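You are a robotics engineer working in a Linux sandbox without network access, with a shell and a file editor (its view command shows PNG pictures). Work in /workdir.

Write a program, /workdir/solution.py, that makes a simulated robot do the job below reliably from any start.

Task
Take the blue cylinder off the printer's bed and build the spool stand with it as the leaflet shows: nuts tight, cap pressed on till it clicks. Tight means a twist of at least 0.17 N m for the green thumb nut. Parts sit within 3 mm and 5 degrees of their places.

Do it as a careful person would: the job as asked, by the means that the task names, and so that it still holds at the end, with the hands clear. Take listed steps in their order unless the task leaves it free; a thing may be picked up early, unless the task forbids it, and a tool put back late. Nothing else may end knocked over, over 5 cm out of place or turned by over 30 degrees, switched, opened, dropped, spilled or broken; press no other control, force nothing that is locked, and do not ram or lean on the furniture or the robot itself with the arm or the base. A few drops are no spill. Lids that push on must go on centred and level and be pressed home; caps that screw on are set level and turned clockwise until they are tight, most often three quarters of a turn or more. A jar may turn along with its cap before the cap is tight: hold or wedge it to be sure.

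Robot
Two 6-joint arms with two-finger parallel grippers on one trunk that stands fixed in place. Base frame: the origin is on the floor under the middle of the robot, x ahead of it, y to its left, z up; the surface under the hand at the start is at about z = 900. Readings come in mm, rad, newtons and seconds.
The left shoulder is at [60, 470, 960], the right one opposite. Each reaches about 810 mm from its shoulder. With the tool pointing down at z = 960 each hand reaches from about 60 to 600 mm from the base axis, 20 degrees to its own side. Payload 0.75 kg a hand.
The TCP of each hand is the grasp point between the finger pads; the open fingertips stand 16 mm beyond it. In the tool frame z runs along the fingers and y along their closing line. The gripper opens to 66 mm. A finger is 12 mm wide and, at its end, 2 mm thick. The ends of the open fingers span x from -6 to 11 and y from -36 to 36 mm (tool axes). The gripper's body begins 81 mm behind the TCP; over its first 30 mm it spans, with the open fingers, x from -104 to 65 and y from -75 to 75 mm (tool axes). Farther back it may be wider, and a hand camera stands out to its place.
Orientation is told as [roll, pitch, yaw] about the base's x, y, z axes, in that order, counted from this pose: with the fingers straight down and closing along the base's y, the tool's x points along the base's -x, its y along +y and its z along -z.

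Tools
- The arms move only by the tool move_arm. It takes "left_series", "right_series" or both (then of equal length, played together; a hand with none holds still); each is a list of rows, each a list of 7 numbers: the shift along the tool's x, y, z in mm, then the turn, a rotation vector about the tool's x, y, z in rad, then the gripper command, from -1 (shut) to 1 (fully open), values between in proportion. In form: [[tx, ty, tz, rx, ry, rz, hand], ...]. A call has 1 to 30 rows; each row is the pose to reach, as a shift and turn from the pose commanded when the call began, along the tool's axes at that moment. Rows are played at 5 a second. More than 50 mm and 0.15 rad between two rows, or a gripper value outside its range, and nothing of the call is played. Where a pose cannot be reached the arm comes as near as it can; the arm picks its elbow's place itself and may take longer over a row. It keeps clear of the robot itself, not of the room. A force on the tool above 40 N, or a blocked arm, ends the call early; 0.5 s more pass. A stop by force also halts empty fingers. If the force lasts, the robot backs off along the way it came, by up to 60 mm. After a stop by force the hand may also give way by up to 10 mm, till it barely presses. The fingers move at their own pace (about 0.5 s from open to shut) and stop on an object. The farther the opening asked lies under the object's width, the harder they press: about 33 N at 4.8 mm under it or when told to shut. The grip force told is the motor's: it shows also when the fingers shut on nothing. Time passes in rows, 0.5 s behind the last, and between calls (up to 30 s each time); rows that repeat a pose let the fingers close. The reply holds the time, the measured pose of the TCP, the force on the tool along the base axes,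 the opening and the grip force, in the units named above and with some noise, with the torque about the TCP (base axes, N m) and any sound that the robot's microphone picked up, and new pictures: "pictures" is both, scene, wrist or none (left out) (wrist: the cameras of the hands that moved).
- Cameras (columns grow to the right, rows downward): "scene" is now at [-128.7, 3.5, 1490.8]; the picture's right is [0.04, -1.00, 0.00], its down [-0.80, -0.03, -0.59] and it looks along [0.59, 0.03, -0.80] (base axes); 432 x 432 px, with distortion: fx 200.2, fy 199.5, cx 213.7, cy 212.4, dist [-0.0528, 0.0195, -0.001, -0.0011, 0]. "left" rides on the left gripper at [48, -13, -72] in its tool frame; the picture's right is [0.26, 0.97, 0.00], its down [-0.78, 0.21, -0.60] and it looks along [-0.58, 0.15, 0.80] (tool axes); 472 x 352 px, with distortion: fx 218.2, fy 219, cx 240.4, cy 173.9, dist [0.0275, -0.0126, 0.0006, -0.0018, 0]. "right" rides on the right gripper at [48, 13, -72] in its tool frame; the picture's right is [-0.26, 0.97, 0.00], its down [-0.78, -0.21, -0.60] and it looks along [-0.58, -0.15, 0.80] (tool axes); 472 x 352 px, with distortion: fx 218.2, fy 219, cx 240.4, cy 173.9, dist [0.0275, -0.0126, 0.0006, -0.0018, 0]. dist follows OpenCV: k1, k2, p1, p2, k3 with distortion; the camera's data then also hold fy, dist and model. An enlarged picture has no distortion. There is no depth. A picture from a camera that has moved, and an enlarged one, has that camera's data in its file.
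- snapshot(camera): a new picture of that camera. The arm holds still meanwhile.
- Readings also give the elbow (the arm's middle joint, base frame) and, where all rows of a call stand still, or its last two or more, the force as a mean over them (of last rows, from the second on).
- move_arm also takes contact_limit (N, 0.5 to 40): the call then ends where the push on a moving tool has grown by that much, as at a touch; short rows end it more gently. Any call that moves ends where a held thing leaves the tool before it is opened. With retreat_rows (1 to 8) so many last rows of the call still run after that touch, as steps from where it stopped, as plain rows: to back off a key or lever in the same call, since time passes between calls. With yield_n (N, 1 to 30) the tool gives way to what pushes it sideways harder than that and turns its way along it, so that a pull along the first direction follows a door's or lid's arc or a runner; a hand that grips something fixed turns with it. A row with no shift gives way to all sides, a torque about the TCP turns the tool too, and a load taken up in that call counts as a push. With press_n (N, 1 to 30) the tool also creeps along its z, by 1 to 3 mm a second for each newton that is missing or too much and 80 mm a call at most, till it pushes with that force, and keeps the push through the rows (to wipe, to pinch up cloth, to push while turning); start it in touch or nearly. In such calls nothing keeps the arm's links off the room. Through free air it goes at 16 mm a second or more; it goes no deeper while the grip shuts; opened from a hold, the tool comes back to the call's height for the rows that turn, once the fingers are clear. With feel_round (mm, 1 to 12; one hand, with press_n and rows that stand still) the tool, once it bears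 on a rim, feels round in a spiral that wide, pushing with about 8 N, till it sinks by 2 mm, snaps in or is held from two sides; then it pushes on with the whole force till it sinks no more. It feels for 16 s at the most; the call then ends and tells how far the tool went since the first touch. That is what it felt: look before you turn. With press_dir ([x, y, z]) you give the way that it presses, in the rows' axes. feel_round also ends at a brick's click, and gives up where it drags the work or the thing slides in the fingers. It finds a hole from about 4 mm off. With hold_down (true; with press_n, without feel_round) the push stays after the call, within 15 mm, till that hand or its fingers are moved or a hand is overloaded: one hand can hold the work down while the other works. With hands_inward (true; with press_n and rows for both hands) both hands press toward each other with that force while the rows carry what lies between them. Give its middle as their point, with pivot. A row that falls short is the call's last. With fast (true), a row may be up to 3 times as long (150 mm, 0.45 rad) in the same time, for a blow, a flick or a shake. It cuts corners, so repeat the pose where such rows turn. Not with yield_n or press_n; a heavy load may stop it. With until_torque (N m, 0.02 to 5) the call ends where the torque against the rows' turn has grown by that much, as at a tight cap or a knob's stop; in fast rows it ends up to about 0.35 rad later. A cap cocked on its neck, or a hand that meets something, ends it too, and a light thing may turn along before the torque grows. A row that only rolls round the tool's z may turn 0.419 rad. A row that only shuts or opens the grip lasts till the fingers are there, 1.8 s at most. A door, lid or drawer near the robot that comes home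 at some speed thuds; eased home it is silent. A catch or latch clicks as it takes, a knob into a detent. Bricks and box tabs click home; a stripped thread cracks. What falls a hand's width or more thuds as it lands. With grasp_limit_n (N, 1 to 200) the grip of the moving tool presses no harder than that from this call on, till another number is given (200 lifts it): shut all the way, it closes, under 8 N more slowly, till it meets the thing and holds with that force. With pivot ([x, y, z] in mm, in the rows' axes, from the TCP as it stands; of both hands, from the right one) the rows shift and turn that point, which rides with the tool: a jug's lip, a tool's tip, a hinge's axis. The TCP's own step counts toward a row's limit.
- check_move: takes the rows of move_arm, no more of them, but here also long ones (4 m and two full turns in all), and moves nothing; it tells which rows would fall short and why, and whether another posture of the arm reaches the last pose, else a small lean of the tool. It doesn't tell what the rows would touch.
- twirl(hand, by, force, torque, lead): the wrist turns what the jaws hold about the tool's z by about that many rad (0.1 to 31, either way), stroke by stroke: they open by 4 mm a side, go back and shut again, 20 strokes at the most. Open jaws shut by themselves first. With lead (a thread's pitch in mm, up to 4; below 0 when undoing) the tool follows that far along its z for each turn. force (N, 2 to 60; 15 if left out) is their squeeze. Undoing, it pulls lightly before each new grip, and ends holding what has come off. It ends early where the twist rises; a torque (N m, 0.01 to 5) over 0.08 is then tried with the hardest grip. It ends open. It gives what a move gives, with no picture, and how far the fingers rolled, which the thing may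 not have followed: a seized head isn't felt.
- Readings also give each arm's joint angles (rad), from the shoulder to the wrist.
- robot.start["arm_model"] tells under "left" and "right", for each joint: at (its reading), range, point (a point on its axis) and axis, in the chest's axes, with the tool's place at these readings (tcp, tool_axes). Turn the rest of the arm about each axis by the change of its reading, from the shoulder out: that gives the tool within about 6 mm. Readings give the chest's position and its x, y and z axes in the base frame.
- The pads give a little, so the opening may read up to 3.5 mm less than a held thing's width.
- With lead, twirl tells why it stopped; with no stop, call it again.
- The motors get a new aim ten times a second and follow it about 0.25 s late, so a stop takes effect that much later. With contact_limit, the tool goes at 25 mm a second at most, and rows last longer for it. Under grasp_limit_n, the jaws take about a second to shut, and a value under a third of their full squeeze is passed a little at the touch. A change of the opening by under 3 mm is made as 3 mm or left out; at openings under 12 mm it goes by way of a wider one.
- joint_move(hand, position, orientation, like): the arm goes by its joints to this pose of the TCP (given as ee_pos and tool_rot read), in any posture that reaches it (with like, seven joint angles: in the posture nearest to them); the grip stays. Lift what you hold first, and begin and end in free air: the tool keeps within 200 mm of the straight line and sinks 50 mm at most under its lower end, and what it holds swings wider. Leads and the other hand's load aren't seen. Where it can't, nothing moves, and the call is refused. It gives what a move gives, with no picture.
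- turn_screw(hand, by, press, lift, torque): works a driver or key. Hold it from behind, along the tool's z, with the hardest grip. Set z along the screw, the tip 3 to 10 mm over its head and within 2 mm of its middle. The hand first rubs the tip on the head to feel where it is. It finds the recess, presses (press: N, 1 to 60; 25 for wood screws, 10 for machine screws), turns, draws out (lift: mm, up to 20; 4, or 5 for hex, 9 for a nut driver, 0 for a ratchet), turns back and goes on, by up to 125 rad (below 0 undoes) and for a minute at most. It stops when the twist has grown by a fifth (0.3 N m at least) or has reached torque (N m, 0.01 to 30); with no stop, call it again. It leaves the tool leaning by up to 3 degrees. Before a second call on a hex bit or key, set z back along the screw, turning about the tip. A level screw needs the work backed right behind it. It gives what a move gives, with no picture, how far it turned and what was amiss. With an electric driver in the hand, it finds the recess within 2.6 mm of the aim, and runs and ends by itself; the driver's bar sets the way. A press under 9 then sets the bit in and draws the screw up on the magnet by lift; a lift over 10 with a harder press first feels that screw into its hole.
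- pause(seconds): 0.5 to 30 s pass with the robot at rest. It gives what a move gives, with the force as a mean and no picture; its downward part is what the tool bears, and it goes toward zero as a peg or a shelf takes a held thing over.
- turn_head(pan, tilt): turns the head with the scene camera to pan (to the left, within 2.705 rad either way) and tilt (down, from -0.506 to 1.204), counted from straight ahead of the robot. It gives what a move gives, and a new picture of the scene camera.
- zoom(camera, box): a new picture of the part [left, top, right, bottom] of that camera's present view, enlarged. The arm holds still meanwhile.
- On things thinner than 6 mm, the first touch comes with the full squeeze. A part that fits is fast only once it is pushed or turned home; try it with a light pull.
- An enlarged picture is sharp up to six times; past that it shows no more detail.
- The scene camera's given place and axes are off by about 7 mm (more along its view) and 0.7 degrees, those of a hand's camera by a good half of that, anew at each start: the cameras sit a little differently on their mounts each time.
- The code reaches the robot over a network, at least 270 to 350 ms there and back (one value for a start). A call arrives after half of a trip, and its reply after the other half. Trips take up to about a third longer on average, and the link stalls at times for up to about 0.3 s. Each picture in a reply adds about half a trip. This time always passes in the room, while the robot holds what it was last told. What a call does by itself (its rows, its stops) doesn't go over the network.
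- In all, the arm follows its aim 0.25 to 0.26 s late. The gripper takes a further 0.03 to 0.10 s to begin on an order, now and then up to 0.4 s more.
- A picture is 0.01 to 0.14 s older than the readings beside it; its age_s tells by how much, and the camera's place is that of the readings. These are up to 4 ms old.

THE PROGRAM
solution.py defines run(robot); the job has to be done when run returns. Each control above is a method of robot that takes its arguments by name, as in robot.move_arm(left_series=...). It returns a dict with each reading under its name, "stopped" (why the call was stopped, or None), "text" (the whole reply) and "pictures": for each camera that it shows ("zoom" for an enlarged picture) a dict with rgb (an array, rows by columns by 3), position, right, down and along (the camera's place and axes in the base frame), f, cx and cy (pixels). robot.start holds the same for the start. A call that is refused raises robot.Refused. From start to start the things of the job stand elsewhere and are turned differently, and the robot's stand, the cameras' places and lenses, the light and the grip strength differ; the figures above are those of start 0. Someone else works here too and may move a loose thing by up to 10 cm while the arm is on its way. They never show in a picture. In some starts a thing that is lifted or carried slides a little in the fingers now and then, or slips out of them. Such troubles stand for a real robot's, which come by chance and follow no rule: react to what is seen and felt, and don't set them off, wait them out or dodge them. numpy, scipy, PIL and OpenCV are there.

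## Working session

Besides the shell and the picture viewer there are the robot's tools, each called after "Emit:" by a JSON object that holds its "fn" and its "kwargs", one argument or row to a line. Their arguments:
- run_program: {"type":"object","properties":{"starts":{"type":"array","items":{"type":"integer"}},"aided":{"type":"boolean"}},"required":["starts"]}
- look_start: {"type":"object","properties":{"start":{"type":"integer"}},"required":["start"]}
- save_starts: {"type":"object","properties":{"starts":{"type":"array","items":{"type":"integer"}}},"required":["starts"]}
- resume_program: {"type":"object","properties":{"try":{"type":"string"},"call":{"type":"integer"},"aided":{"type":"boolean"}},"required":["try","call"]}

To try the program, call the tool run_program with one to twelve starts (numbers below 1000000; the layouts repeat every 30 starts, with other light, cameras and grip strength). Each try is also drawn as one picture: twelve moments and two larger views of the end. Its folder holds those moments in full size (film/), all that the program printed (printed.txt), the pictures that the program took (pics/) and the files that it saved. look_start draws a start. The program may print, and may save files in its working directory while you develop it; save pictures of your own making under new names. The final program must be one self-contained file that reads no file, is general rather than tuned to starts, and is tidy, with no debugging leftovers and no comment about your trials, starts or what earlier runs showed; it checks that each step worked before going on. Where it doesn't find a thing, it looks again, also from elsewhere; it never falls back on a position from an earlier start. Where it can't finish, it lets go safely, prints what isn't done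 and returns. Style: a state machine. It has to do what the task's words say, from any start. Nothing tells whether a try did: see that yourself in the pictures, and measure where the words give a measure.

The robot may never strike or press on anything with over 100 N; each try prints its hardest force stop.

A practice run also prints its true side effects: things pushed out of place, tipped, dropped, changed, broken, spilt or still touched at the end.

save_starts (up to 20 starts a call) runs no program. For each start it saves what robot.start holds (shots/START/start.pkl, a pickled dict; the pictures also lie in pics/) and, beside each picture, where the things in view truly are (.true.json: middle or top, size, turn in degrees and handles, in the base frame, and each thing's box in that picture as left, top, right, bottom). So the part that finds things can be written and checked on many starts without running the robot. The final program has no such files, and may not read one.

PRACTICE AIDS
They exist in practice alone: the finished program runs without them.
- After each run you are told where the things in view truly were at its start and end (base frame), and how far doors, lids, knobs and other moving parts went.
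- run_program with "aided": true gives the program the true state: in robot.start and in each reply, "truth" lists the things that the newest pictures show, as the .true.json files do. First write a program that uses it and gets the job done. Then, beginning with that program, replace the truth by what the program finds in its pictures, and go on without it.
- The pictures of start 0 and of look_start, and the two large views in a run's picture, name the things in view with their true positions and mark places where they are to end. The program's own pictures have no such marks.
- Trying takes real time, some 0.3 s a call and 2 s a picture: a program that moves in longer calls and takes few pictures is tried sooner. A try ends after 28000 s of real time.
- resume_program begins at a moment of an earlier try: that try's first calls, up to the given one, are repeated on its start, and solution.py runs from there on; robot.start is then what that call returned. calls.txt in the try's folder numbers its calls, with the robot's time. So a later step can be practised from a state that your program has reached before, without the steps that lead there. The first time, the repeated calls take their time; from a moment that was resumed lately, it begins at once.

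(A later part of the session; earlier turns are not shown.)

Emit:
{"fn": "run_program", "kwargs": {
  "starts": [124,125,126,127,128,129,130,131,132,133,134,135]
}}

```text
start 124: the program ran to its end; ended at 890 s after 369 calls; force stops 0; side effects: none; picture: runs/042_start124/film.png
truly, at the start (base frame, mm): spool stand base middle [408.0, 84.0, 931.0], turned -92.0 degrees; blue cylinder middle [727.0, -237.0, 1061.0], turned -142.0 degrees; cone clamp middle [453.0, -180.0, 925.0], turned 79.0 degrees; platter bearing middle [293.0, 15.0, 906.0], turned -136.0 degrees; spool platter middle [461.0, 257.0, 926.0], turned -104.0 degrees; green thumb nut middle [318.0, -56.0, 907.0], turned -5.0 degrees; green thumb nut middle [500.0, 152.0, 907.0], turned -105.0 degrees; end cap middle [321.0, 273.0, 910.0], turned -111.0 degrees; open glue pot middle [570.0, 35.0, 909.0], turned -90.0 degrees; sanding block middle [605.0, 290.0, 915.0], turned -32.0 degrees; foam glue dabber middle [615.0, -25.0, 925.0]; sponge middle [635.0, 145.0, 916.0]; spool stand leaflet middle [400.0, 570.0, 1033.0], turned -90.0 degrees
truly, at the end (base frame, mm): spool stand base middle [407.0, 83.0, 931.0], turned -92.0 degrees; blue cylinder middle [407.0, 83.0, 982.0], turned -112.0 degrees; cone clamp middle [407.0, 83.0, 939.0], turned 88.0 degrees; platter bearing middle [407.0, 83.0, 970.0], turned -113.0 degrees; spool platter middle [407.0, 83.0, 1002.0], turned -150.0 degrees; green thumb nut middle [405.0, 21.0, 953.0], turned -44.0 degrees; green thumb nut middle [409.0, 145.0, 953.0], turned -149.0 degrees; end cap middle [407.0, 83.0, 1046.0], turned -131.0 degrees; support scrap middle [546.0, -629.0, 905.0], turned 30.0 degrees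; memory stick middle [600.0, -658.0, 930.0], turned -90.0 degrees; memory stick middle [600.0, -692.0, 930.0], turned -90.0 degrees; stick rack middle [600.0, -675.0, 907.0], turned -90.0 degrees; printer purge button middle [669.0, -585.0, 1052.0], slid to -0.0 (shut 0.0, open 2.0); printer stop button middle [669.0, -585.0, 1024.0], slid to -0.0 (shut 0.0, open 2.0); printer heat button middle [669.0, -553.0, 1052.0], slid to -0.0 (shut 0.0, open 2.0); printer bed out button middle [669.0, -553.0, 1024.0], slid to -0.0 (shut 0.0, open 2.0)
truly, parts that move: printer purge button slides from 0 (shut) to 2 (open) mm: -0 at the start, -0 to -0 on the way, -0 at the end; printer stop button slides from 0 (shut) to 2 (open) mm: -0 at the start, -0 to -0 on the way, -0 at the end; printer heat button slides from 0 (shut) to 2 (open) mm: -0 at the start, -0 to -0 on the way, -0 at the end; printer bed out button slides from 0 (shut) to 2 (open) mm: -0 at the start, -0 to -0 on the way, -0 at the end; printer print button slides from 0 (shut) to 2 (open) mm: -0 at the start, -0 to -0 on the way, -0 at the end; laptop lid turns from 0 (shut) to 135 (open) degrees: 123 at the start, 123 to 123 on the way, 123 at the end; cable chain slides from 0 (shut) to 52 (open) mm: 0 at the start, 0 to 0 on the way, 0 at the end; print bed slides from 0 (shut) to 150 (open) mm: 150 at the start, 150 to 150 on the way, 150 at the end
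first nut tight: the part is no longer where it was
first nut tight: it turns no further, and the wrist felt 0.36 N m
second nut tight: it turns no further, and the wrist felt 0.26 N m
cap pressed on: it has clicked and gone down by 1.4 mm
The spool stand is built.

start 125: the program ran to its end; ended at 864 s after 381 calls; force stops 0; side effects: none; picture: runs/042_start125/film.png
truly, at the start (base frame, mm): spool stand base middle [412.0, -16.0, 931.0], turned -93.0 degrees; blue cylinder middle [766.0, -282.0, 1061.0], turned -26.0 degrees; cone clamp middle [488.0, -240.0, 925.0], turned -65.0 degrees; platter bearing middle [332.0, -165.0, 906.0], turned 129.0 degrees; spool platter middle [455.0, 169.0, 926.0], turned -144.0 degrees; green thumb nut middle [507.0, 64.0, 907.0], turned -111.0 degrees; green thumb nut middle [293.0, -241.0, 907.0], turned -90.0 degrees; end cap middle [310.0, 13.0, 910.0], turned 100.0 degrees; open glue pot middle [570.0, -15.0, 909.0], turned -90.0 degrees; foam glue dabber middle [615.0, -75.0, 925.0]; sponge middle [635.0, 95.0, 916.0]; sanding block middle [605.0, 240.0, 915.0], turned -32.0 degrees; cable chain middle [705.0, -263.0, 1229.0], slid to 0.0 (shut 0.0, open 52.0)
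truly, at the end (base frame, mm): spool stand base middle [412.0, -16.0, 931.0], turned -93.0 degrees; blue cylinder middle [412.0, -15.0, 982.0], turned 3.0 degrees; cone clamp middle [412.0, -15.0, 939.0], turned -93.0 degrees; platter bearing middle [412.0, -16.0, 970.0], turned 132.0 degrees; spool platter middle [412.0, -15.0, 1002.0], turned -160.0 degrees; green thumb nut middle [415.0, 46.0, 953.0], turned -164.0 degrees; green thumb nut middle [409.0, -78.0, 953.0], turned -120.0 degrees; end cap middle [412.0, -15.0, 1046.0], turned 107.0 degrees; support scrap middle [546.0, -679.0, 905.0], turned 30.0 degrees; memory stick middle [600.0, -708.0, 930.0], turned -90.0 degrees; memory stick middle [600.0, -742.0, 930.0], turned -90.0 degrees; stick rack middle [600.0, -725.0, 907.0], turned -90.0 degrees; printer purge button middle [669.0, -635.0, 1052.0], slid to -0.0 (shut 0.0, open 2.0); printer heat button middle [669.0, -603.0, 1052.0], slid to -0.0 (shut 0.0, open 2.0); printer stop button middle [669.0, -635.0, 1024.0], slid to -0.0 (shut 0.0, open 2.0); printer bed out button middle [669.0, -603.0, 1024.0], slid to -0.0 (shut 0.0, open 2.0)
truly, parts that move: cable chain slides from 0 (shut) to 52 (open) mm: 0 at the start, 0 to 0 on the way, 0 at the end; printer bed out button slides from 0 (shut) to 2 (open) mm: -0 at the start, -0 to -0 on the way, -0 at the end; printer print button slides from 0 (shut) to 2 (open) mm: -0 at the start, -0 to -0 on the way, -0 at the end; printer home button slides from 0 (shut) to 2 (open) mm: -0 at the start, -0 to -0 on the way, -0 at the end; printer purge button slides from 0 (shut) to 2 (open) mm: -0 at the start, -0 to -0 on the way, -0 at the end; printer heat button slides from 0 (shut) to 2 (open) mm: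 -0 at the start, -0 to -0 on the way, -0 at the end; printer stop button slides from 0 (shut) to 2 (open) mm: -0 at the start, -0 to -0 on the way, -0 at the end; laptop lid turns from 0 (shut) to 135 (open) degrees: 123 at the start, 123 to 123 on the way, 123 at the end
first nut tight: it turns no further, and the wrist felt 0.23 N m
second nut tight: it turns no further, and the wrist felt 0.19 N m
cap pressed on: it has clicked and gone down by 1.1 mm
The spool stand is built.

start 126: the program ran to its end; ended at 880 s after 375 calls; force stops 0; side effects: none; picture: runs/042_start126/film.png
truly, at the start (base frame, mm): spool stand base middle [397.0, -123.0, 931.0], turned -80.0 degrees; blue cylinder middle [721.0, -394.0, 1061.0], turned -48.0 degrees; cone clamp middle [533.0, -365.0, 925.0], turned -144.0 degrees; platter bearing middle [349.0, -313.0, 906.0], turned 65.0 degrees; spool platter middle [457.0, 111.0, 926.0], turned 176.0 degrees; green thumb nut middle [306.0, 68.0, 907.0], turned 129.0 degrees; green thumb nut middle [535.0, -32.0, 907.0], turned -34.0 degrees; end cap middle [358.0, 160.0, 910.0], turned -146.0 degrees; open glue pot middle [570.0, -115.0, 909.0], turned -90.0 degrees; foam glue dabber middle [615.0, -175.0, 925.0]; sanding block middle [605.0, 140.0, 915.0], turned -32.0 degrees; spool stand leaflet middle [408.0, 417.0, 1033.0], turned -89.0 degrees; sponge middle [635.0, -5.0, 916.0]
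truly, at the end (base frame, mm): spool stand base middle [395.0, -126.0, 931.0], turned -79.0 degrees; blue cylinder middle [395.0, -126.0, 982.0], turned -7.0 degrees; cone clamp middle [395.0, -126.0, 939.0], turned -79.0 degrees; spool platter middle [394.0, -126.0, 1002.0], turned 166.0 degrees; green thumb nut middle [383.0, -65.0, 953.0], turned 96.0 degrees; green thumb nut middle [407.0, -186.0, 953.0], turned -79.0 degrees; end cap middle [395.0, -126.0, 1046.0], turned -165.0 degrees; support scrap middle [546.0, -779.0, 905.0], turned 30.0 degrees; memory stick middle [600.0, -808.0, 930.0], turned -90.0 degrees; memory stick middle [600.0, -842.0, 930.0], turned -90.0 degrees; stick rack middle [600.0, -825.0, 907.0], turned -90.0 degrees; printer power switch middle [667.0, -678.0, 959.0], turned to 12.0 degrees (shut -12.0, open 12.0)
truly, parts that move: printer home button slides from 0 (shut) to 2 (open) mm: -0 at the start, -0 to -0 on the way, -0 at the end; printer purge button slides from 0 (shut) to 2 (open) mm: -0 at the start, -0 to -0 on the way, -0 at the end; printer bed out button slides from 0 (shut) to 2 (open) mm: -0 at the start, -0 to -0 on the way, -0 at the end; printer unload button slides from 0 (shut) to 2 (open) mm: -0 at the start, -0 to -0 on the way, -0 at the end; printer load button slides from 0 (shut) to 2 (open) mm: -0 at the start, -0 to -0 on the way, -0 at the end; printer power switch turns from -12 (shut) to 12 (open) degrees: 12 at the start, 12 to 12 on the way, 12 at the end; printer print button slides from 0 (shut) to 2 (open) mm: -0 at the start, -0 to -0 on the way, -0 at the end; printer heat button slides from 0 (shut) to 2 (open) mm: -0 at the start, -0 to -0 on the way, -0 at the end
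first nut tight: it turns no further, and the wrist felt 0.35 N m
second nut tight: it turns no further, and the wrist felt 0.35 N m
cap pressed on: it has clicked and gone down by 1.3 mm
The spool stand is built.

start 127: the program ran to its end; ended at 879 s after 379 calls; force stops 0; side effects: none; picture: runs/042_start127/film.png
truly, at the start (base frame, mm): spool stand base middle [465.0, 20.0, 931.0], turned -90.0 degrees; blue cylinder middle [827.0, -318.0, 1061.0], turned -79.0 degrees; cone clamp middle [474.0, -146.0, 925.0], turned 10.0 degrees; platter bearing middle [498.0, -365.0, 906.0], turned 162.0 degrees; spool platter middle [479.0, 186.0, 926.0], turned 80.0 degrees; green thumb nut middle [457.0, -258.0, 907.0], turned -89.0 degrees; green thumb nut middle [360.0, -107.0, 907.0], turned 170.0 degrees; end cap middle [365.0, 243.0, 910.0], turned 141.0 degrees; open glue pot middle [620.0, -15.0, 909.0], turned -90.0 degrees; spool stand leaflet middle [429.0, 500.0, 1033.0], turned -92.0 degrees
truly, at the end (base frame, mm): spool stand base middle [465.0, 19.0, 931.0], turned -89.0 degrees; blue cylinder middle [465.0, 20.0, 982.0], turned -46.0 degrees; cone clamp middle [465.0, 19.0, 939.0], turned 90.0 degrees; spool platter middle [465.0, 19.0, 1002.0], turned 40.0 degrees; green thumb nut middle [466.0, -43.0, 953.0], turned -105.0 degrees; green thumb nut middle [464.0, 81.0, 953.0], turned 155.0 degrees; end cap middle [465.0, 20.0, 1046.0], turned 28.0 degrees; support scrap middle [596.0, -679.0, 905.0], turned 30.0 degrees; memory stick middle [650.0, -708.0, 930.0], turned -90.0 degrees; memory stick middle [650.0, -742.0, 930.0], turned -90.0 degrees; stick rack middle [650.0, -725.0, 907.0], turned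 -90.0 degrees
truly, parts that move: laptop lid turns from 0 (shut) to 135 (open) degrees: 123 at the start, 123 to 123 on the way, 123 at the end; cable chain slides from 0 (shut) to 52 (open) mm: 0 at the start, 0 to 0 on the way, 0 at the end; print bed slides from 0 (shut) to 150 (open) mm: 150 at the start, 150 to 150 on the way, 150 at the end; printer gantry slides from 0 (shut) to 162 (open) mm: 0 at the start, 0 to 0 on the way, 0 at the end; print head slides from 0 (shut) to 100 (open) mm: 0 at the start, 0 to 0 on the way, 0 at the end; printer print button slides from 0 (shut) to 2 (open) mm: -0 at the start, -0 to -0 on the way, -0 at the end; printer home button slides from 0 (shut) to 2 (open) mm: -0 at the start, -0 to -0 on the way, -0 at the end; printer unload button slides from 0 (shut) to 2 (open) mm: -0 at the start, -0 to -0 on the way, -0 at the end
first nut tight: it turns no further, and the wrist felt 0.42 N m
second nut tight: it turns no further, and the wrist felt 0.26 N m
cap pressed on: it has clicked and gone down by 1.8 mm
The spool stand is built.

start 128: the program ran to its end; ended at 888 s after 382 calls; force stops 0; side effects: none; picture: runs/042_start128/film.png
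truly, at the start (base frame, mm): spool stand base middle [445.0, 70.0, 931.0], turned -88.0 degrees; blue cylinder middle [696.0, -283.0, 1061.0], turned -37.0 degrees; cone clamp middle [461.0, -206.0, 925.0], turned -142.0 degrees; platter bearing middle [312.0, -114.0, 906.0], turned 179.0 degrees; spool platter middle [440.0, 232.0, 926.0], turned -88.0 degrees; green thumb nut middle [343.0, 90.0, 907.0], turned 43.0 degrees; green thumb nut middle [537.0, -54.0, 907.0], turned -154.0 degrees; end cap middle [321.0, 277.0, 910.0], turned 117.0 degrees; open glue pot middle [570.0, 35.0, 909.0], turned -90.0 degrees; foam glue dabber middle [615.0, -25.0, 925.0]; sponge middle [635.0, 145.0, 916.0]; sanding block middle [605.0, 290.0, 915.0], turned -32.0 degrees
truly, at the end (base frame, mm): spool stand base middle [444.0, 69.0, 931.0], turned -88.0 degrees; blue cylinder middle [444.0, 70.0, 982.0], turned 3.0 degrees; cone clamp middle [444.0, 70.0, 939.0], turned -88.0 degrees; platter bearing middle [444.0, 70.0, 970.0], turned -151.0 degrees; spool platter middle [444.0, 70.0, 1002.0], turned -128.0 degrees; green thumb nut middle [442.0, 131.0, 953.0], turned 20.0 degrees; green thumb nut middle [447.0, 7.0, 953.0], turned 177.0 degrees; end cap middle [444.0, 70.0, 1046.0], turned 29.0 degrees; support scrap middle [546.0, -629.0, 905.0], turned 30.0 degrees; memory stick middle [600.0, -658.0, 930.0], turned -90.0 degrees; memory stick middle [600.0, -692.0, 930.0], turned -90.0 degrees; stick rack middle [600.0, -675.0, 907.0], turned -90.0 degrees; printer purge button middle [669.0, -585.0, 1052.0], slid to -0.0 (shut 0.0, open 2.0); printer stop button middle [669.0, -585.0, 1024.0], slid to -0.0 (shut 0.0, open 2.0); printer heat button middle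 [669.0, -553.0, 1052.0], slid to -0.0 (shut 0.0, open 2.0); printer bed out button middle [669.0, -553.0, 1024.0], slid to -0.0 (shut 0.0, open 2.0)
truly, parts that move: printer purge button slides from 0 (shut) to 2 (open) mm: -0 at the start, -0 to -0 on the way, -0 at the end; printer stop button slides from 0 (shut) to 2 (open) mm: -0 at the start, -0 to -0 on the way, -0 at the end; printer heat button slides from 0 (shut) to 2 (open) mm: -0 at the start, -0 to -0 on the way, -0 at the end; printer bed out button slides from 0 (shut) to 2 (open) mm: -0 at the start, -0 to -0 on the way, -0 at the end; printer print button slides from 0 (shut) to 2 (open) mm: -0 at the start, -0 to -0 on the way, -0 at the end; laptop lid turns from 0 (shut) to 135 (open) degrees: 123 at the start, 123 to 123 on the way, 123 at the end; cable chain slides from 0 (shut) to 52 (open) mm: 0 at the start, 0 to 0 on the way, 0 at the end; print bed slides from 0 (shut) to 150 (open) mm: 150 at the start, 150 to 150 on the way, 150 at the end
first nut tight: the part is no longer where it was
first nut tight: it turns no further, and the wrist felt 0.47 N m
second nut tight: it turns no further, and the wrist felt 0.30 N m
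cap pressed on: it has clicked and gone down by 1.7 mm
The spool stand is built.

start 129: the program ran to its end; ended at 823 s after 358 calls; force stops 0; side effects: none; picture: runs/042_start129/film.png
truly, at the start (base frame, mm): spool stand base middle [396.0, 13.0, 931.0], turned -85.0 degrees; blue cylinder middle [696.0, -358.0, 1061.0], turned 158.0 degrees; cone clamp middle [475.0, -214.0, 925.0], turned -85.0 degrees; platter bearing middle [331.0, -183.0, 906.0], turned 9.0 degrees; spool platter middle [401.0, 186.0, 926.0], turned 92.0 degrees; green thumb nut middle [394.0, -118.0, 907.0], turned -169.0 degrees; green thumb nut middle [286.0, -81.0, 907.0], turned 173.0 degrees; end cap middle [298.0, 184.0, 910.0], turned 101.0 degrees; open glue pot middle [570.0, -15.0, 909.0], turned -90.0 degrees; foam glue dabber middle [615.0, -75.0, 925.0]; sanding block middle [605.0, 240.0, 915.0], turned -32.0 degrees; sponge middle [635.0, 95.0, 916.0]
truly, at the end (base frame, mm): spool stand base middle [396.0, 12.0, 931.0], turned -84.0 degrees; blue cylinder middle [396.0, 13.0, 982.0], turned -153.0 degrees; cone clamp middle [396.0, 13.0, 939.0], turned -84.0 degrees; platter bearing middle [396.0, 13.0, 970.0], turned 17.0 degrees; spool platter middle [396.0, 13.0, 1002.0], turned 69.0 degrees; green thumb nut middle [403.0, -49.0, 953.0], turned 148.0 degrees; green thumb nut middle [389.0, 74.0, 953.0], turned 157.0 degrees; end cap middle [396.0, 13.0, 1046.0], turned 98.0 degrees; support scrap middle [546.0, -679.0, 905.0], turned 30.0 degrees; memory stick middle [600.0, -708.0, 930.0], turned -90.0 degrees; memory stick middle [600.0, -742.0, 930.0], turned -90.0 degrees; stick rack middle [600.0, -725.0, 907.0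], turned -90.0 degrees; printer purge button middle [669.0, -635.0, 1052.0], slid to -0.0 (shut 0.0, open 2.0); printer heat button middle [669.0, -603.0, 1052.0], slid to -0.0 (shut 0.0, open 2.0); printer stop button middle [669.0, -635.0, 1024.0], slid to -0.0 (shut 0.0, open 2.0); printer bed out button middle [669.0, -603.0, 1024.0], slid to -0.0 (shut 0.0, open 2.0)
truly, parts that move: printer purge button slides from 0 (shut) to 2 (open) mm: -0 at the start, -0 to -0 on the way, -0 at the end; printer heat button slides from 0 (shut) to 2 (open) mm: -0 at the start, -0 to -0 on the way, -0 at the end; printer stop button slides from 0 (shut) to 2 (open) mm: -0 at the start, -0 to -0 on the way, -0 at the end; printer bed out button slides from 0 (shut) to 2 (open) mm: -0 at the start, -0 to -0 on the way, -0 at the end; laptop lid turns from 0 (shut) to 135 (open) degrees: 123 at the start, 123 to 123 on the way, 123 at the end; cable chain slides from 0 (shut) to 52 (open) mm: 0 at the start, 0 to 0 on the way, 0 at the end; print bed slides from 0 (shut) to 150 (open) mm: 150 at the start, 150 to 150 on the way, 150 at the end; printer print button slides from 0 (shut) to 2 (open) mm: -0 at the start, -0 to -0 on the way, -0 at the end
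first nut tight: it turns no further, and the wrist felt 0.25 N m
second nut tight: it turns no further, and the wrist felt 0.54 N m
cap pressed on: it has clicked and gone down by 1.6 mm
The spool stand is built.

start 130: the program ran to its end; ended at 861 s after 367 calls; force stops 0; side effects: none; picture: runs/042_start130/film.png
truly, at the start (base frame, mm): spool stand base middle [440.0, 25.0, 931.0], turned -95.0 degrees; blue cylinder middle [772.0, -298.0, 1061.0], turned 114.0 degrees; cone clamp middle [473.0, -298.0, 925.0], turned 159.0 degrees; platter bearing middle [309.0, -189.0, 906.0], turned -107.0 degrees; spool platter middle [453.0, 217.0, 926.0], turned 169.0 degrees; green thumb nut middle [304.0, 186.0, 907.0], turned 53.0 degrees; green thumb nut middle [518.0, -106.0, 907.0], turned 62.0 degrees; end cap middle [297.0, 106.0, 910.0], turned 158.0 degrees; open glue pot middle [570.0, -15.0, 909.0], turned -90.0 degrees; foam glue dabber middle [615.0, -75.0, 925.0]; sanding block middle [605.0, 240.0, 915.0], turned -32.0 degrees; sponge middle [635.0, 95.0, 916.0]; spool stand leaflet middle [373.0, 511.0, 1033.0], turned -92.0 degrees
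truly, at the end (base frame, mm): spool stand base middle [438.0, 25.0, 931.0], turned -96.0 degrees; blue cylinder middle [438.0, 25.0, 982.0], turned 152.0 degrees; cone clamp middle [439.0, 25.0, 939.0], turned -96.0 degrees; spool platter middle [438.0, 25.0, 1002.0], turned 110.0 degrees; green thumb nut middle [445.0, 86.0, 953.0], turned 20.0 degrees; green thumb nut middle [431.0, -37.0, 953.0], turned 31.0 degrees; end cap middle [438.0, 25.0, 1046.0], turned 166.0 degrees; support scrap middle [546.0, -679.0, 905.0], turned 30.0 degrees; memory stick middle [600.0, -708.0, 930.0], turned -90.0 degrees; memory stick middle [600.0, -742.0, 930.0], turned -90.0 degrees; stick rack middle [600.0, -725.0, 907.0], turned -90.0 degrees; printer purge button middle [669.0, -635.0, 1052.0], slid to -0.0 (shut 0.0, open 2.0); printer heat button middle [669.0, -603.0, 1052.0], slid to -0.0 (shut 0.0, open 2.0); printer stop button middle [669.0, -635.0, 1024.0], slid to -0.0 (shut 0.0, open 2.0); printer bed out button middle [669.0, -603.0, 1024.0], slid to -0.0 (shut 0.0, open 2.0); printer print button middle [669.0, -571.0, 1052.0], slid to -0.0 (shut 0.0, open 2.0)
truly, parts that move: printer purge button slides from 0 (shut) to 2 (open) mm: -0 at the start, -0 to -0 on the way, -0 at the end; printer heat button slides from 0 (shut) to 2 (open) mm: -0 at the start, -0 to -0 on the way, -0 at the end; printer stop button slides from 0 (shut) to 2 (open) mm: -0 at the start, -0 to -0 on the way, -0 at the end; printer bed out button slides from 0 (shut) to 2 (open) mm: -0 at the start, -0 to -0 on the way, -0 at the end; printer print button slides from 0 (shut) to 2 (open) mm: -0 at the start, -0 to -0 on the way, -0 at the end; printer home button slides from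 0 (shut) to 2 (open) mm: -0 at the start, -0 to -0 on the way, -0 at the end; printer load button slides from 0 (shut) to 2 (open) mm: -0 at the start, -0 to -0 on the way, -0 at the end; laptop lid turns from 0 (shut) to 135 (open) degrees: 123 at the start, 123 to 123 on the way, 123 at the end
first nut tight: it turns no further, and the wrist felt 0.32 N m
second nut tight: it turns no further, and the wrist felt 0.40 N m
cap pressed on: it has clicked and gone down by 1.9 mm
The spool stand is built.

start 131: the program ran to its end; ended at 834 s after 358 calls; force stops 0; side effects: none; picture: runs/042_start131/film.png
truly, at the start (base frame, mm): spool stand base middle [415.0, 70.0, 931.0], turned -90.0 degrees; blue cylinder middle [766.0, -291.0, 1061.0], turned -100.0 degrees; cone clamp middle [531.0, -218.0, 925.0], turned 166.0 degrees; platter bearing middle [315.0, 249.0, 906.0], turned -174.0 degrees; spool platter middle [432.0, 269.0, 926.0], turned 66.0 degrees; green thumb nut middle [357.0, -118.0, 907.0], turned -63.0 degrees; green thumb nut middle [518.0, 112.0, 907.0], turned -30.0 degrees; end cap middle [510.0, 51.0, 910.0], turned 10.0 degrees; open glue pot middle [570.0, 35.0, 909.0], turned -90.0 degrees; sanding block middle [605.0, 290.0, 915.0], turned -32.0 degrees; foam glue dabber middle [615.0, -25.0, 925.0]; sponge middle [635.0, 145.0, 916.0]; spool stand leaflet middle [400.0, 570.0, 1033.0], turned -90.0 degrees
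truly, at the end (base frame, mm): spool stand base middle [413.0, 69.0, 931.0], turned -91.0 degrees; blue cylinder middle [414.0, 70.0, 982.0], turned -67.0 degrees; cone clamp middle [414.0, 70.0, 939.0], turned -91.0 degrees; platter bearing middle [414.0, 69.0, 970.0], turned 179.0 degrees; spool platter middle [414.0, 70.0, 1002.0], turned 2.0 degrees; green thumb nut middle [412.0, 7.0, 953.0], turned -98.0 degrees; green thumb nut middle [414.0, 131.0, 953.0], turned -54.0 degrees; end cap middle [414.0, 70.0, 1046.0], turned 65.0 degrees; support scrap middle [546.0, -629.0, 905.0], turned 30.0 degrees; memory stick middle [600.0, -658.0, 930.0], turned -90.0 degrees; memory stick middle [600.0, -692.0, 930.0], turned -90.0 degrees; stick rack middle [600.0, -675.0, 907.0], turned -90.0 degrees; printer purge button middle [669.0, -585.0, 1052.0], slid to -0.0 (shut 0.0, open 2.0); printer stop button middle [669.0, -585.0, 1024.0], slid to -0.0 (shut 0.0, open 2.0); printer heat button middle [669.0, -553.0, 1052.0], slid to -0.0 (shut 0.0, open 2.0); printer bed out button middle [669.0, -553.0, 1024.0], slid to -0.0 (shut 0.0, open 2.0)
truly, parts that move: printer purge button slides from 0 (shut) to 2 (open) mm: -0 at the start, -0 to -0 on the way, -0 at the end; printer stop button slides from 0 (shut) to 2 (open) mm: -0 at the start, -0 to -0 on the way, -0 at the end; printer heat button slides from 0 (shut) to 2 (open) mm: -0 at the start, -0 to -0 on the way, -0 at the end; printer bed out button slides from 0 (shut) to 2 (open) mm: -0 at the start, -0 to -0 on the way, -0 at the end; printer print button slides from 0 (shut) to 2 (open) mm: -0 at the start, -0 to -0 on the way, -0 at the end; laptop lid turns from 0 (shut) to 135 (open) degrees: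 123 at the start, 123 to 123 on the way, 123 at the end; cable chain slides from 0 (shut) to 52 (open) mm: 0 at the start, 0 to 0 on the way, 0 at the end; print bed slides from 0 (shut) to 150 (open) mm: 150 at the start, 150 to 150 on the way, 150 at the end
first nut tight: it turns no further, and the wrist felt 0.47 N m
second nut tight: it turns no further, and the wrist felt 0.26 N m
cap pressed on: it has clicked and gone down by 1.4 mm
The spool stand is built.

start 132: the program ran to its end; ended at 1051 s after 481 calls; force stops 0; side effects: none; picture: runs/042_start132/film.png
truly, at the start (base frame, mm): spool stand base middle [422.0, -20.0, 931.0], turned 0.0 degrees; blue cylinder middle [693.0, -290.0, 1061.0], turned 89.0 degrees; cone clamp middle [469.0, -285.0, 925.0], turned 10.0 degrees; platter bearing middle [362.0, -160.0, 906.0], turned -162.0 degrees; spool platter middle [444.0, 206.0, 926.0], turned 4.0 degrees; green thumb nut middle [414.0, 98.0, 907.0], turned 39.0 degrees; green thumb nut middle [349.0, -269.0, 907.0], turned -159.0 degrees; end cap middle [326.0, 88.0, 910.0], turned 55.0 degrees; open glue pot middle [570.0, -15.0, 909.0], turned -90.0 degrees; sponge middle [635.0, 95.0, 916.0]; foam glue dabber middle [615.0, -75.0, 925.0]; sanding block middle [605.0, 240.0, 915.0], turned -32.0 degrees; cable chain middle [705.0, -263.0, 1229.0], slid to 0.0 (shut 0.0, open 52.0)
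truly, at the end (base frame, mm): spool stand base middle [421.0, -20.0, 931.0], turned 0.0 degrees; blue cylinder middle [421.0, -20.0, 982.0], turned 95.0 degrees; cone clamp middle [421.0, -20.0, 939.0], turned 0.0 degrees; platter bearing middle [421.0, -20.0, 970.0], turned -156.0 degrees; spool platter middle [421.0, -21.0, 1002.0], turned -110.0 degrees; green thumb nut middle [483.0, -20.0, 953.0], turned -39.0 degrees; green thumb nut middle [359.0, -20.0, 953.0], turned -177.0 degrees; end cap middle [421.0, -20.0, 1046.0], turned 57.0 degrees; support scrap middle [546.0, -679.0, 905.0], turned 30.0 degrees; memory stick middle [600.0, -708.0, 930.0], turned -90.0 degrees; memory stick middle [600.0, -742.0, 930.0], turned -90.0 degrees; stick rack middle [600.0, -725.0, 907.0], turned -90.0 degrees; printer purge button middle [669.0, -635.0, 1052.0], slid to -0.0 (shut 0.0, open 2.0); printer heat button middle [669.0, -603.0, 1052.0], slid to -0.0 (shut 0.0, open 2.0); printer stop button middle [669.0, -635.0, 1024.0], slid to -0.0 (shut 0.0, open 2.0); printer bed out button middle [669.0, -603.0, 1024.0], slid to -0.0 (shut 0.0, open 2.0)
truly, parts that move: cable chain slides from 0 (shut) to 52 (open) mm: 0 at the start, 0 to 0 on the way, 0 at the end; printer bed out button slides from 0 (shut) to 2 (open) mm: -0 at the start, -0 to -0 on the way, -0 at the end; printer unload button slides from 0 (shut) to 2 (open) mm: -0 at the start, -0 to -0 on the way, -0 at the end; printer purge button slides from 0 (shut) to 2 (open) mm: -0 at the start, -0 to -0 on the way, -0 at the end; printer heat button slides from 0 (shut) to 2 (open) mm: -0 at the start, -0 to -0 on the way, -0 at the end; printer stop button slides from 0 (shut) to 2 (open) mm: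 -0 at the start, -0 to -0 on the way, -0 at the end; laptop lid turns from 0 (shut) to 135 (open) degrees: 123 at the start, 123 to 123 on the way, 123 at the end; print bed slides from 0 (shut) to 150 (open) mm: 150 at the start, 150 to 150 on the way, 150 at the end
first nut tight: it turns no further, and the wrist felt 0.20 N m
second nut tight: it turns no further, and the wrist felt 0.28 N m
cap pressed on: it has clicked and gone down by 1.1 mm
The spool stand is built.

start 133: the program ran to its end; ended at 817 s after 365 calls; force stops 0; side effects: none; picture: runs/042_start133/film.png
truly, at the start (base frame, mm): spool stand base middle [407.0, 44.0, 931.0], turned -90.0 degrees; blue cylinder middle [736.0, -276.0, 1061.0], turned -90.0 degrees; cone clamp middle [431.0, -235.0, 925.0], turned 161.0 degrees; platter bearing middle [290.0, -15.0, 906.0], turned -167.0 degrees; spool platter middle [417.0, 244.0, 926.0], turned -66.0 degrees; green thumb nut middle [506.0, 102.0, 907.0], turned 131.0 degrees; green thumb nut middle [405.0, -94.0, 907.0], turned -156.0 degrees; end cap middle [304.0, 158.0, 910.0], turned -56.0 degrees; open glue pot middle [570.0, 35.0, 909.0], turned -90.0 degrees; foam glue dabber middle [615.0, -25.0, 925.0]; sponge middle [635.0, 145.0, 916.0]; sanding block middle [605.0, 290.0, 915.0], turned -32.0 degrees
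truly, at the end (base frame, mm): spool stand base middle [409.0, 44.0, 931.0], turned -89.0 degrees; blue cylinder middle [409.0, 43.0, 982.0], turned -59.0 degrees; cone clamp middle [409.0, 44.0, 939.0], turned -89.0 degrees; platter bearing middle [409.0, 43.0, 970.0], turned -153.0 degrees; spool platter middle [409.0, 43.0, 1002.0], turned -110.0 degrees; green thumb nut middle [407.0, 106.0, 953.0], turned 89.0 degrees; green thumb nut middle [410.0, -18.0, 953.0], turned 174.0 degrees; end cap middle [409.0, 43.0, 1046.0], turned -55.0 degrees; support scrap middle [546.0, -629.0, 905.0], turned 30.0 degrees; memory stick middle [600.0, -658.0, 930.0], turned -90.0 degrees; memory stick middle [600.0, -692.0, 930.0], turned -90.0 degrees; stick rack middle [600.0, -675.0, 907.0], turned -90.0 degrees; printer purge button middle [669.0, -585.0, 1052.0], slid to -0.0 (shut 0.0, open 2.0); printer stop button middle [669.0, -585.0, 1024.0], slid to -0.0 (shut 0.0, open 2.0); printer heat button middle [669.0, -553.0, 1052.0], slid to -0.0 (shut 0.0, open 2.0); printer bed out button middle [669.0, -553.0, 1024.0], slid to -0.0 (shut 0.0, open 2.0)
truly, parts that move: printer purge button slides from 0 (shut) to 2 (open) mm: -0 at the start, -0 to -0 on the way, -0 at the end; printer stop button slides from 0 (shut) to 2 (open) mm: -0 at the start, -0 to -0 on the way, -0 at the end; printer heat button slides from 0 (shut) to 2 (open) mm: -0 at the start, -0 to -0 on the way, -0 at the end; printer bed out button slides from 0 (shut) to 2 (open) mm: -0 at the start, -0 to -0 on the way, -0 at the end; printer power switch turns from -12 (shut) to 12 (open) degrees: 12 at the start, 12 to 12 on the way, 12 at the end; printer print button slides from 0 (shut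) to 2 (open) mm: -0 at the start, -0 to -0 on the way, -0 at the end; printer load button slides from 0 (shut) to 2 (open) mm: -0 at the start, -0 to -0 on the way, -0 at the end; printer home button slides from 0 (shut) to 2 (open) mm: -0 at the start, -0 to -0 on the way, -0 at the end
first nut tight: it turns no further, and the wrist felt 0.32 N m
second nut tight: it turns no further, and the wrist felt 0.29 N m
cap pressed on: it has clicked and gone down by 1.7 mm
The spool stand is built.

start 134: the program ran to its end; ended at 884 s after 367 calls; force stops 0; side effects: none; picture: runs/042_start134/film.png
truly, at the start (base frame, mm): spool stand base middle [399.0, -38.0, 931.0], turned 102.0 degrees; blue cylinder middle [751.0, -327.0, 1061.0], turned 5.0 degrees; cone clamp middle [461.0, -333.0, 925.0], turned 12.0 degrees; platter bearing middle [401.0, -211.0, 906.0], turned -138.0 degrees; spool platter middle [423.0, 151.0, 926.0], turned 169.0 degrees; green thumb nut middle [293.0, -47.0, 907.0], turned 157.0 degrees; green thumb nut middle [477.0, -192.0, 907.0], turned 60.0 degrees; end cap middle [296.0, 152.0, 910.0], turned 87.0 degrees; foam glue dabber middle [615.0, -125.0, 925.0]; open glue pot middle [570.0, -65.0, 909.0], turned -90.0 degrees; cable chain middle [705.0, -313.0, 1229.0], slid to 0.0 (shut 0.0, open 52.0); sponge middle [635.0, 45.0, 916.0]; sanding block middle [605.0, 190.0, 915.0], turned -32.0 degrees; print bed middle [747.0, -372.0, 984.0], slid to 150.0 (shut 0.0, open 150.0)
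truly, at the end (base frame, mm): spool stand base middle [400.0, -39.0, 931.0], turned 102.0 degrees; blue cylinder middle [400.0, -40.0, 982.0], turned 45.0 degrees; cone clamp middle [400.0, -40.0, 939.0], turned 102.0 degrees; platter bearing middle [400.0, -40.0, 970.0], turned -124.0 degrees; spool platter middle [401.0, -40.0, 1002.0], turned 119.0 degrees; green thumb nut middle [387.0, 22.0, 953.0], turned 141.0 degrees; green thumb nut middle [413.0, -100.0, 953.0], turned 44.0 degrees; end cap middle [400.0, -40.0, 1046.0], turned 68.0 degrees; support scrap middle [546.0, -729.0, 905.0], turned 30.0 degrees; memory stick middle [600.0, -758.0, 930.0], turned -90.0 degrees; memory stick middle [600.0, -792.0, 930.0], turned -90.0 degrees; printer heat button middle [669.0, -653.0, 1052.0], slid to -0.0 (shut 0.0, open 2.0); printer purge button middle [669.0, -685.0, 1052.0], slid to -0.0 (shut 0.0, open 2.0); printer print button middle [669.0, -621.0, 1052.0], slid to -0.0 (shut 0.0, open 2.0); stick rack middle [600.0, -775.0, 907.0], turned -90.0 degrees; printer bed out button middle [669.0, -653.0, 1024.0], slid to -0.0 (shut 0.0, open 2.0)
truly, parts that move: cable chain slides from 0 (shut) to 52 (open) mm: 0 at the start, 0 to 0 on the way, 0 at the end; print bed slides from 0 (shut) to 150 (open) mm: 150 at the start, 150 to 150 on the way, 150 at the end; printer heat button slides from 0 (shut) to 2 (open) mm: -0 at the start, -0 to -0 on the way, -0 at the end; printer purge button slides from 0 (shut) to 2 (open) mm: -0 at the start, -0 to -0 on the way, -0 at the end; printer stop button slides from 0 (shut) to 2 (open) mm: -0 at the start, -0 to -0 on the way, -0 at the end; printer home button slides from 0 (shut) to 2 (open) mm: -0 at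 the start, -0 to -0 on the way, -0 at the end; printer print button slides from 0 (shut) to 2 (open) mm: -0 at the start, -0 to -0 on the way, -0 at the end; printer bed out button slides from 0 (shut) to 2 (open) mm: -0 at the start, -0 to -0 on the way, -0 at the end
first nut tight: it turns no further, and the wrist felt 0.21 N m
second nut tight: it turns no further, and the wrist felt 0.31 N m
cap pressed on: it has clicked and gone down by 0.9 mm
The spool stand is built.

start 135: the program ran to its end; ended at 925 s after 384 calls; force stops 0; side effects: none; picture: runs/042_start135/film.png
truly, at the start (base frame, mm): spool stand base middle [427.0, -41.0, 931.0], turned -89.0 degrees; blue cylinder middle [792.0, -305.0, 1062.0], turned 166.0 degrees; cone clamp middle [485.0, -267.0, 925.0], turned 35.0 degrees; platter bearing middle [356.0, -199.0, 906.0], turned -17.0 degrees; spool platter middle [460.0, 163.0, 926.0], turned -89.0 degrees; green thumb nut middle [338.0, -265.0, 907.0], turned 121.0 degrees; green thumb nut middle [535.0, 50.0, 907.0], turned -82.0 degrees; end cap middle [301.0, 70.0, 910.0], turned -10.0 degrees; open glue pot middle [570.0, -65.0, 909.0], turned -90.0 degrees; foam glue dabber middle [615.0, -125.0, 925.0]; spool stand leaflet middle [424.0, 444.0, 1033.0], turned -89.0 degrees; sanding block middle [605.0, 190.0, 915.0], turned -32.0 degrees; sponge middle [635.0, 45.0, 916.0]; cable chain middle [705.0, -313.0, 1229.0], slid to 0.0 (shut 0.0, open 52.0)
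truly, at the end (base frame, mm): spool stand base middle [429.0, -42.0, 931.0], turned -88.0 degrees; blue cylinder middle [429.0, -42.0, 982.0], turned -157.0 degrees; cone clamp middle [429.0, -42.0, 939.0], turned 92.0 degrees; platter bearing middle [429.0, -42.0, 970.0], turned 8.0 degrees; spool platter middle [429.0, -42.0, 1002.0], turned 168.0 degrees; green thumb nut middle [432.0, -104.0, 953.0], turned 98.0 degrees; green thumb nut middle [426.0, 20.0, 953.0], turned -140.0 degrees; end cap middle [429.0, -42.0, 1046.0], turned -27.0 degrees; support scrap middle [546.0, -729.0, 905.0], turned 30.0 degrees; memory stick middle [600.0, -758.0, 930.0], turned -90.0 degrees; memory stick middle [600.0, -792.0, 930.0], turned -90.0 degrees; printer heat button middle [669.0, -653.0, 1052.0], slid to -0.0 (shut 0.0, open 2.0); printer purge button middle [669.0, -685.0, 1052.0], slid to -0.0 (shut 0.0, open 2.0); printer print button middle [669.0, -621.0, 1052.0], slid to -0.0 (shut 0.0, open 2.0); stick rack middle [600.0, -775.0, 907.0], turned -90.0 degrees; printer bed out button middle [669.0, -653.0, 1024.0], slid to -0.0 (shut 0.0, open 2.0)
truly, parts that move: cable chain slides from 0 (shut) to 52 (open) mm: 0 at the start, 0 to 0 on the way, 0 at the end; printer stop button slides from 0 (shut) to 2 (open) mm: -0 at the start, -0 to -0 on the way, -0 at the end; printer power switch turns from -12 (shut) to 12 (open) degrees: 12 at the start, 12 to 12 on the way, 12 at the end; printer heat button slides from 0 (shut) to 2 (open) mm: -0 at the start, -0 to -0 on the way, -0 at the end; printer purge button slides from 0 (shut) to 2 (open) mm: -0 at the start, -0 to -0 on the way, -0 at the end; printer print button slides from 0 (shut) to 2 (open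) mm: -0 at the start, -0 to -0 on the way, -0 at the end; printer bed out button slides from 0 (shut) to 2 (open) mm: -0 at the start, -0 to -0 on the way, -0 at the end; laptop lid turns from 0 (shut) to 135 (open) degrees: 123 at the start, 123 to 123 on the way, 123 at the end
first nut tight: it turns no further, and the wrist felt 0.18 N m
second nut tight: it turns no further, and the wrist felt 0.40 N m
bearing on the shaft: the part is no longer where it was
cap pressed on: it has clicked and gone down by 1.1 mm
The spool stand is built.
```

```bash
cd /workdir && cmp solution.py /tmp/solution_042.py && echo same && python -m py_compile solution.py && wc -l solution.py && ls runs | grep '^042' && ls runs/042_start126
```

```text
same
2026 solution.py
042_start124
042_start125
042_start126
042_start127
042_start128
042_start129
042_start130
042_start131
042_start132
042_start133
042_start134
042_start135
calls.txt
film
film.png
pics
printed.txt
solution.py
```

View /workdir/runs/042_start126/film.png

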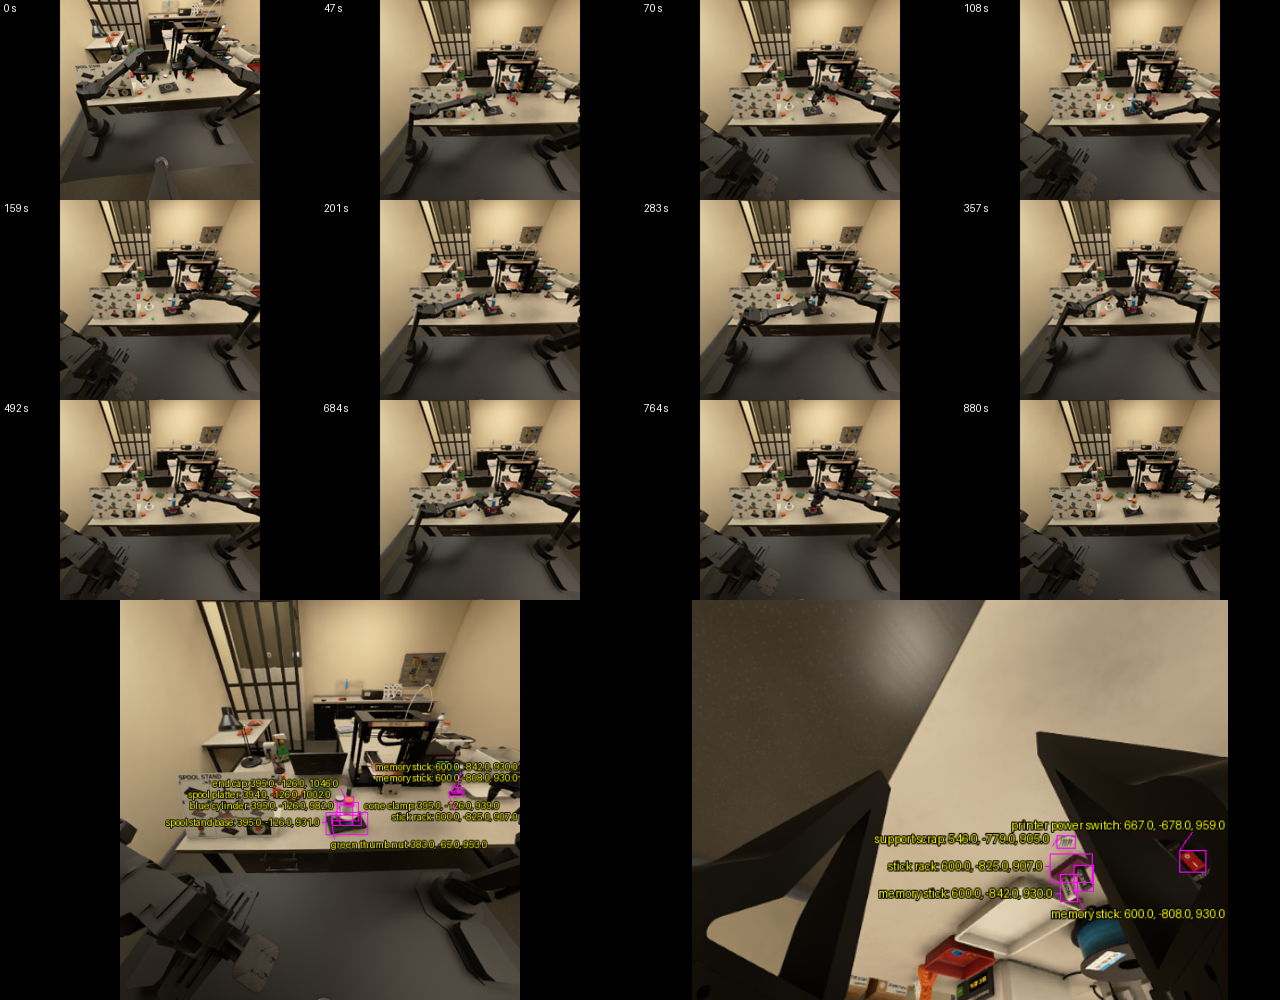

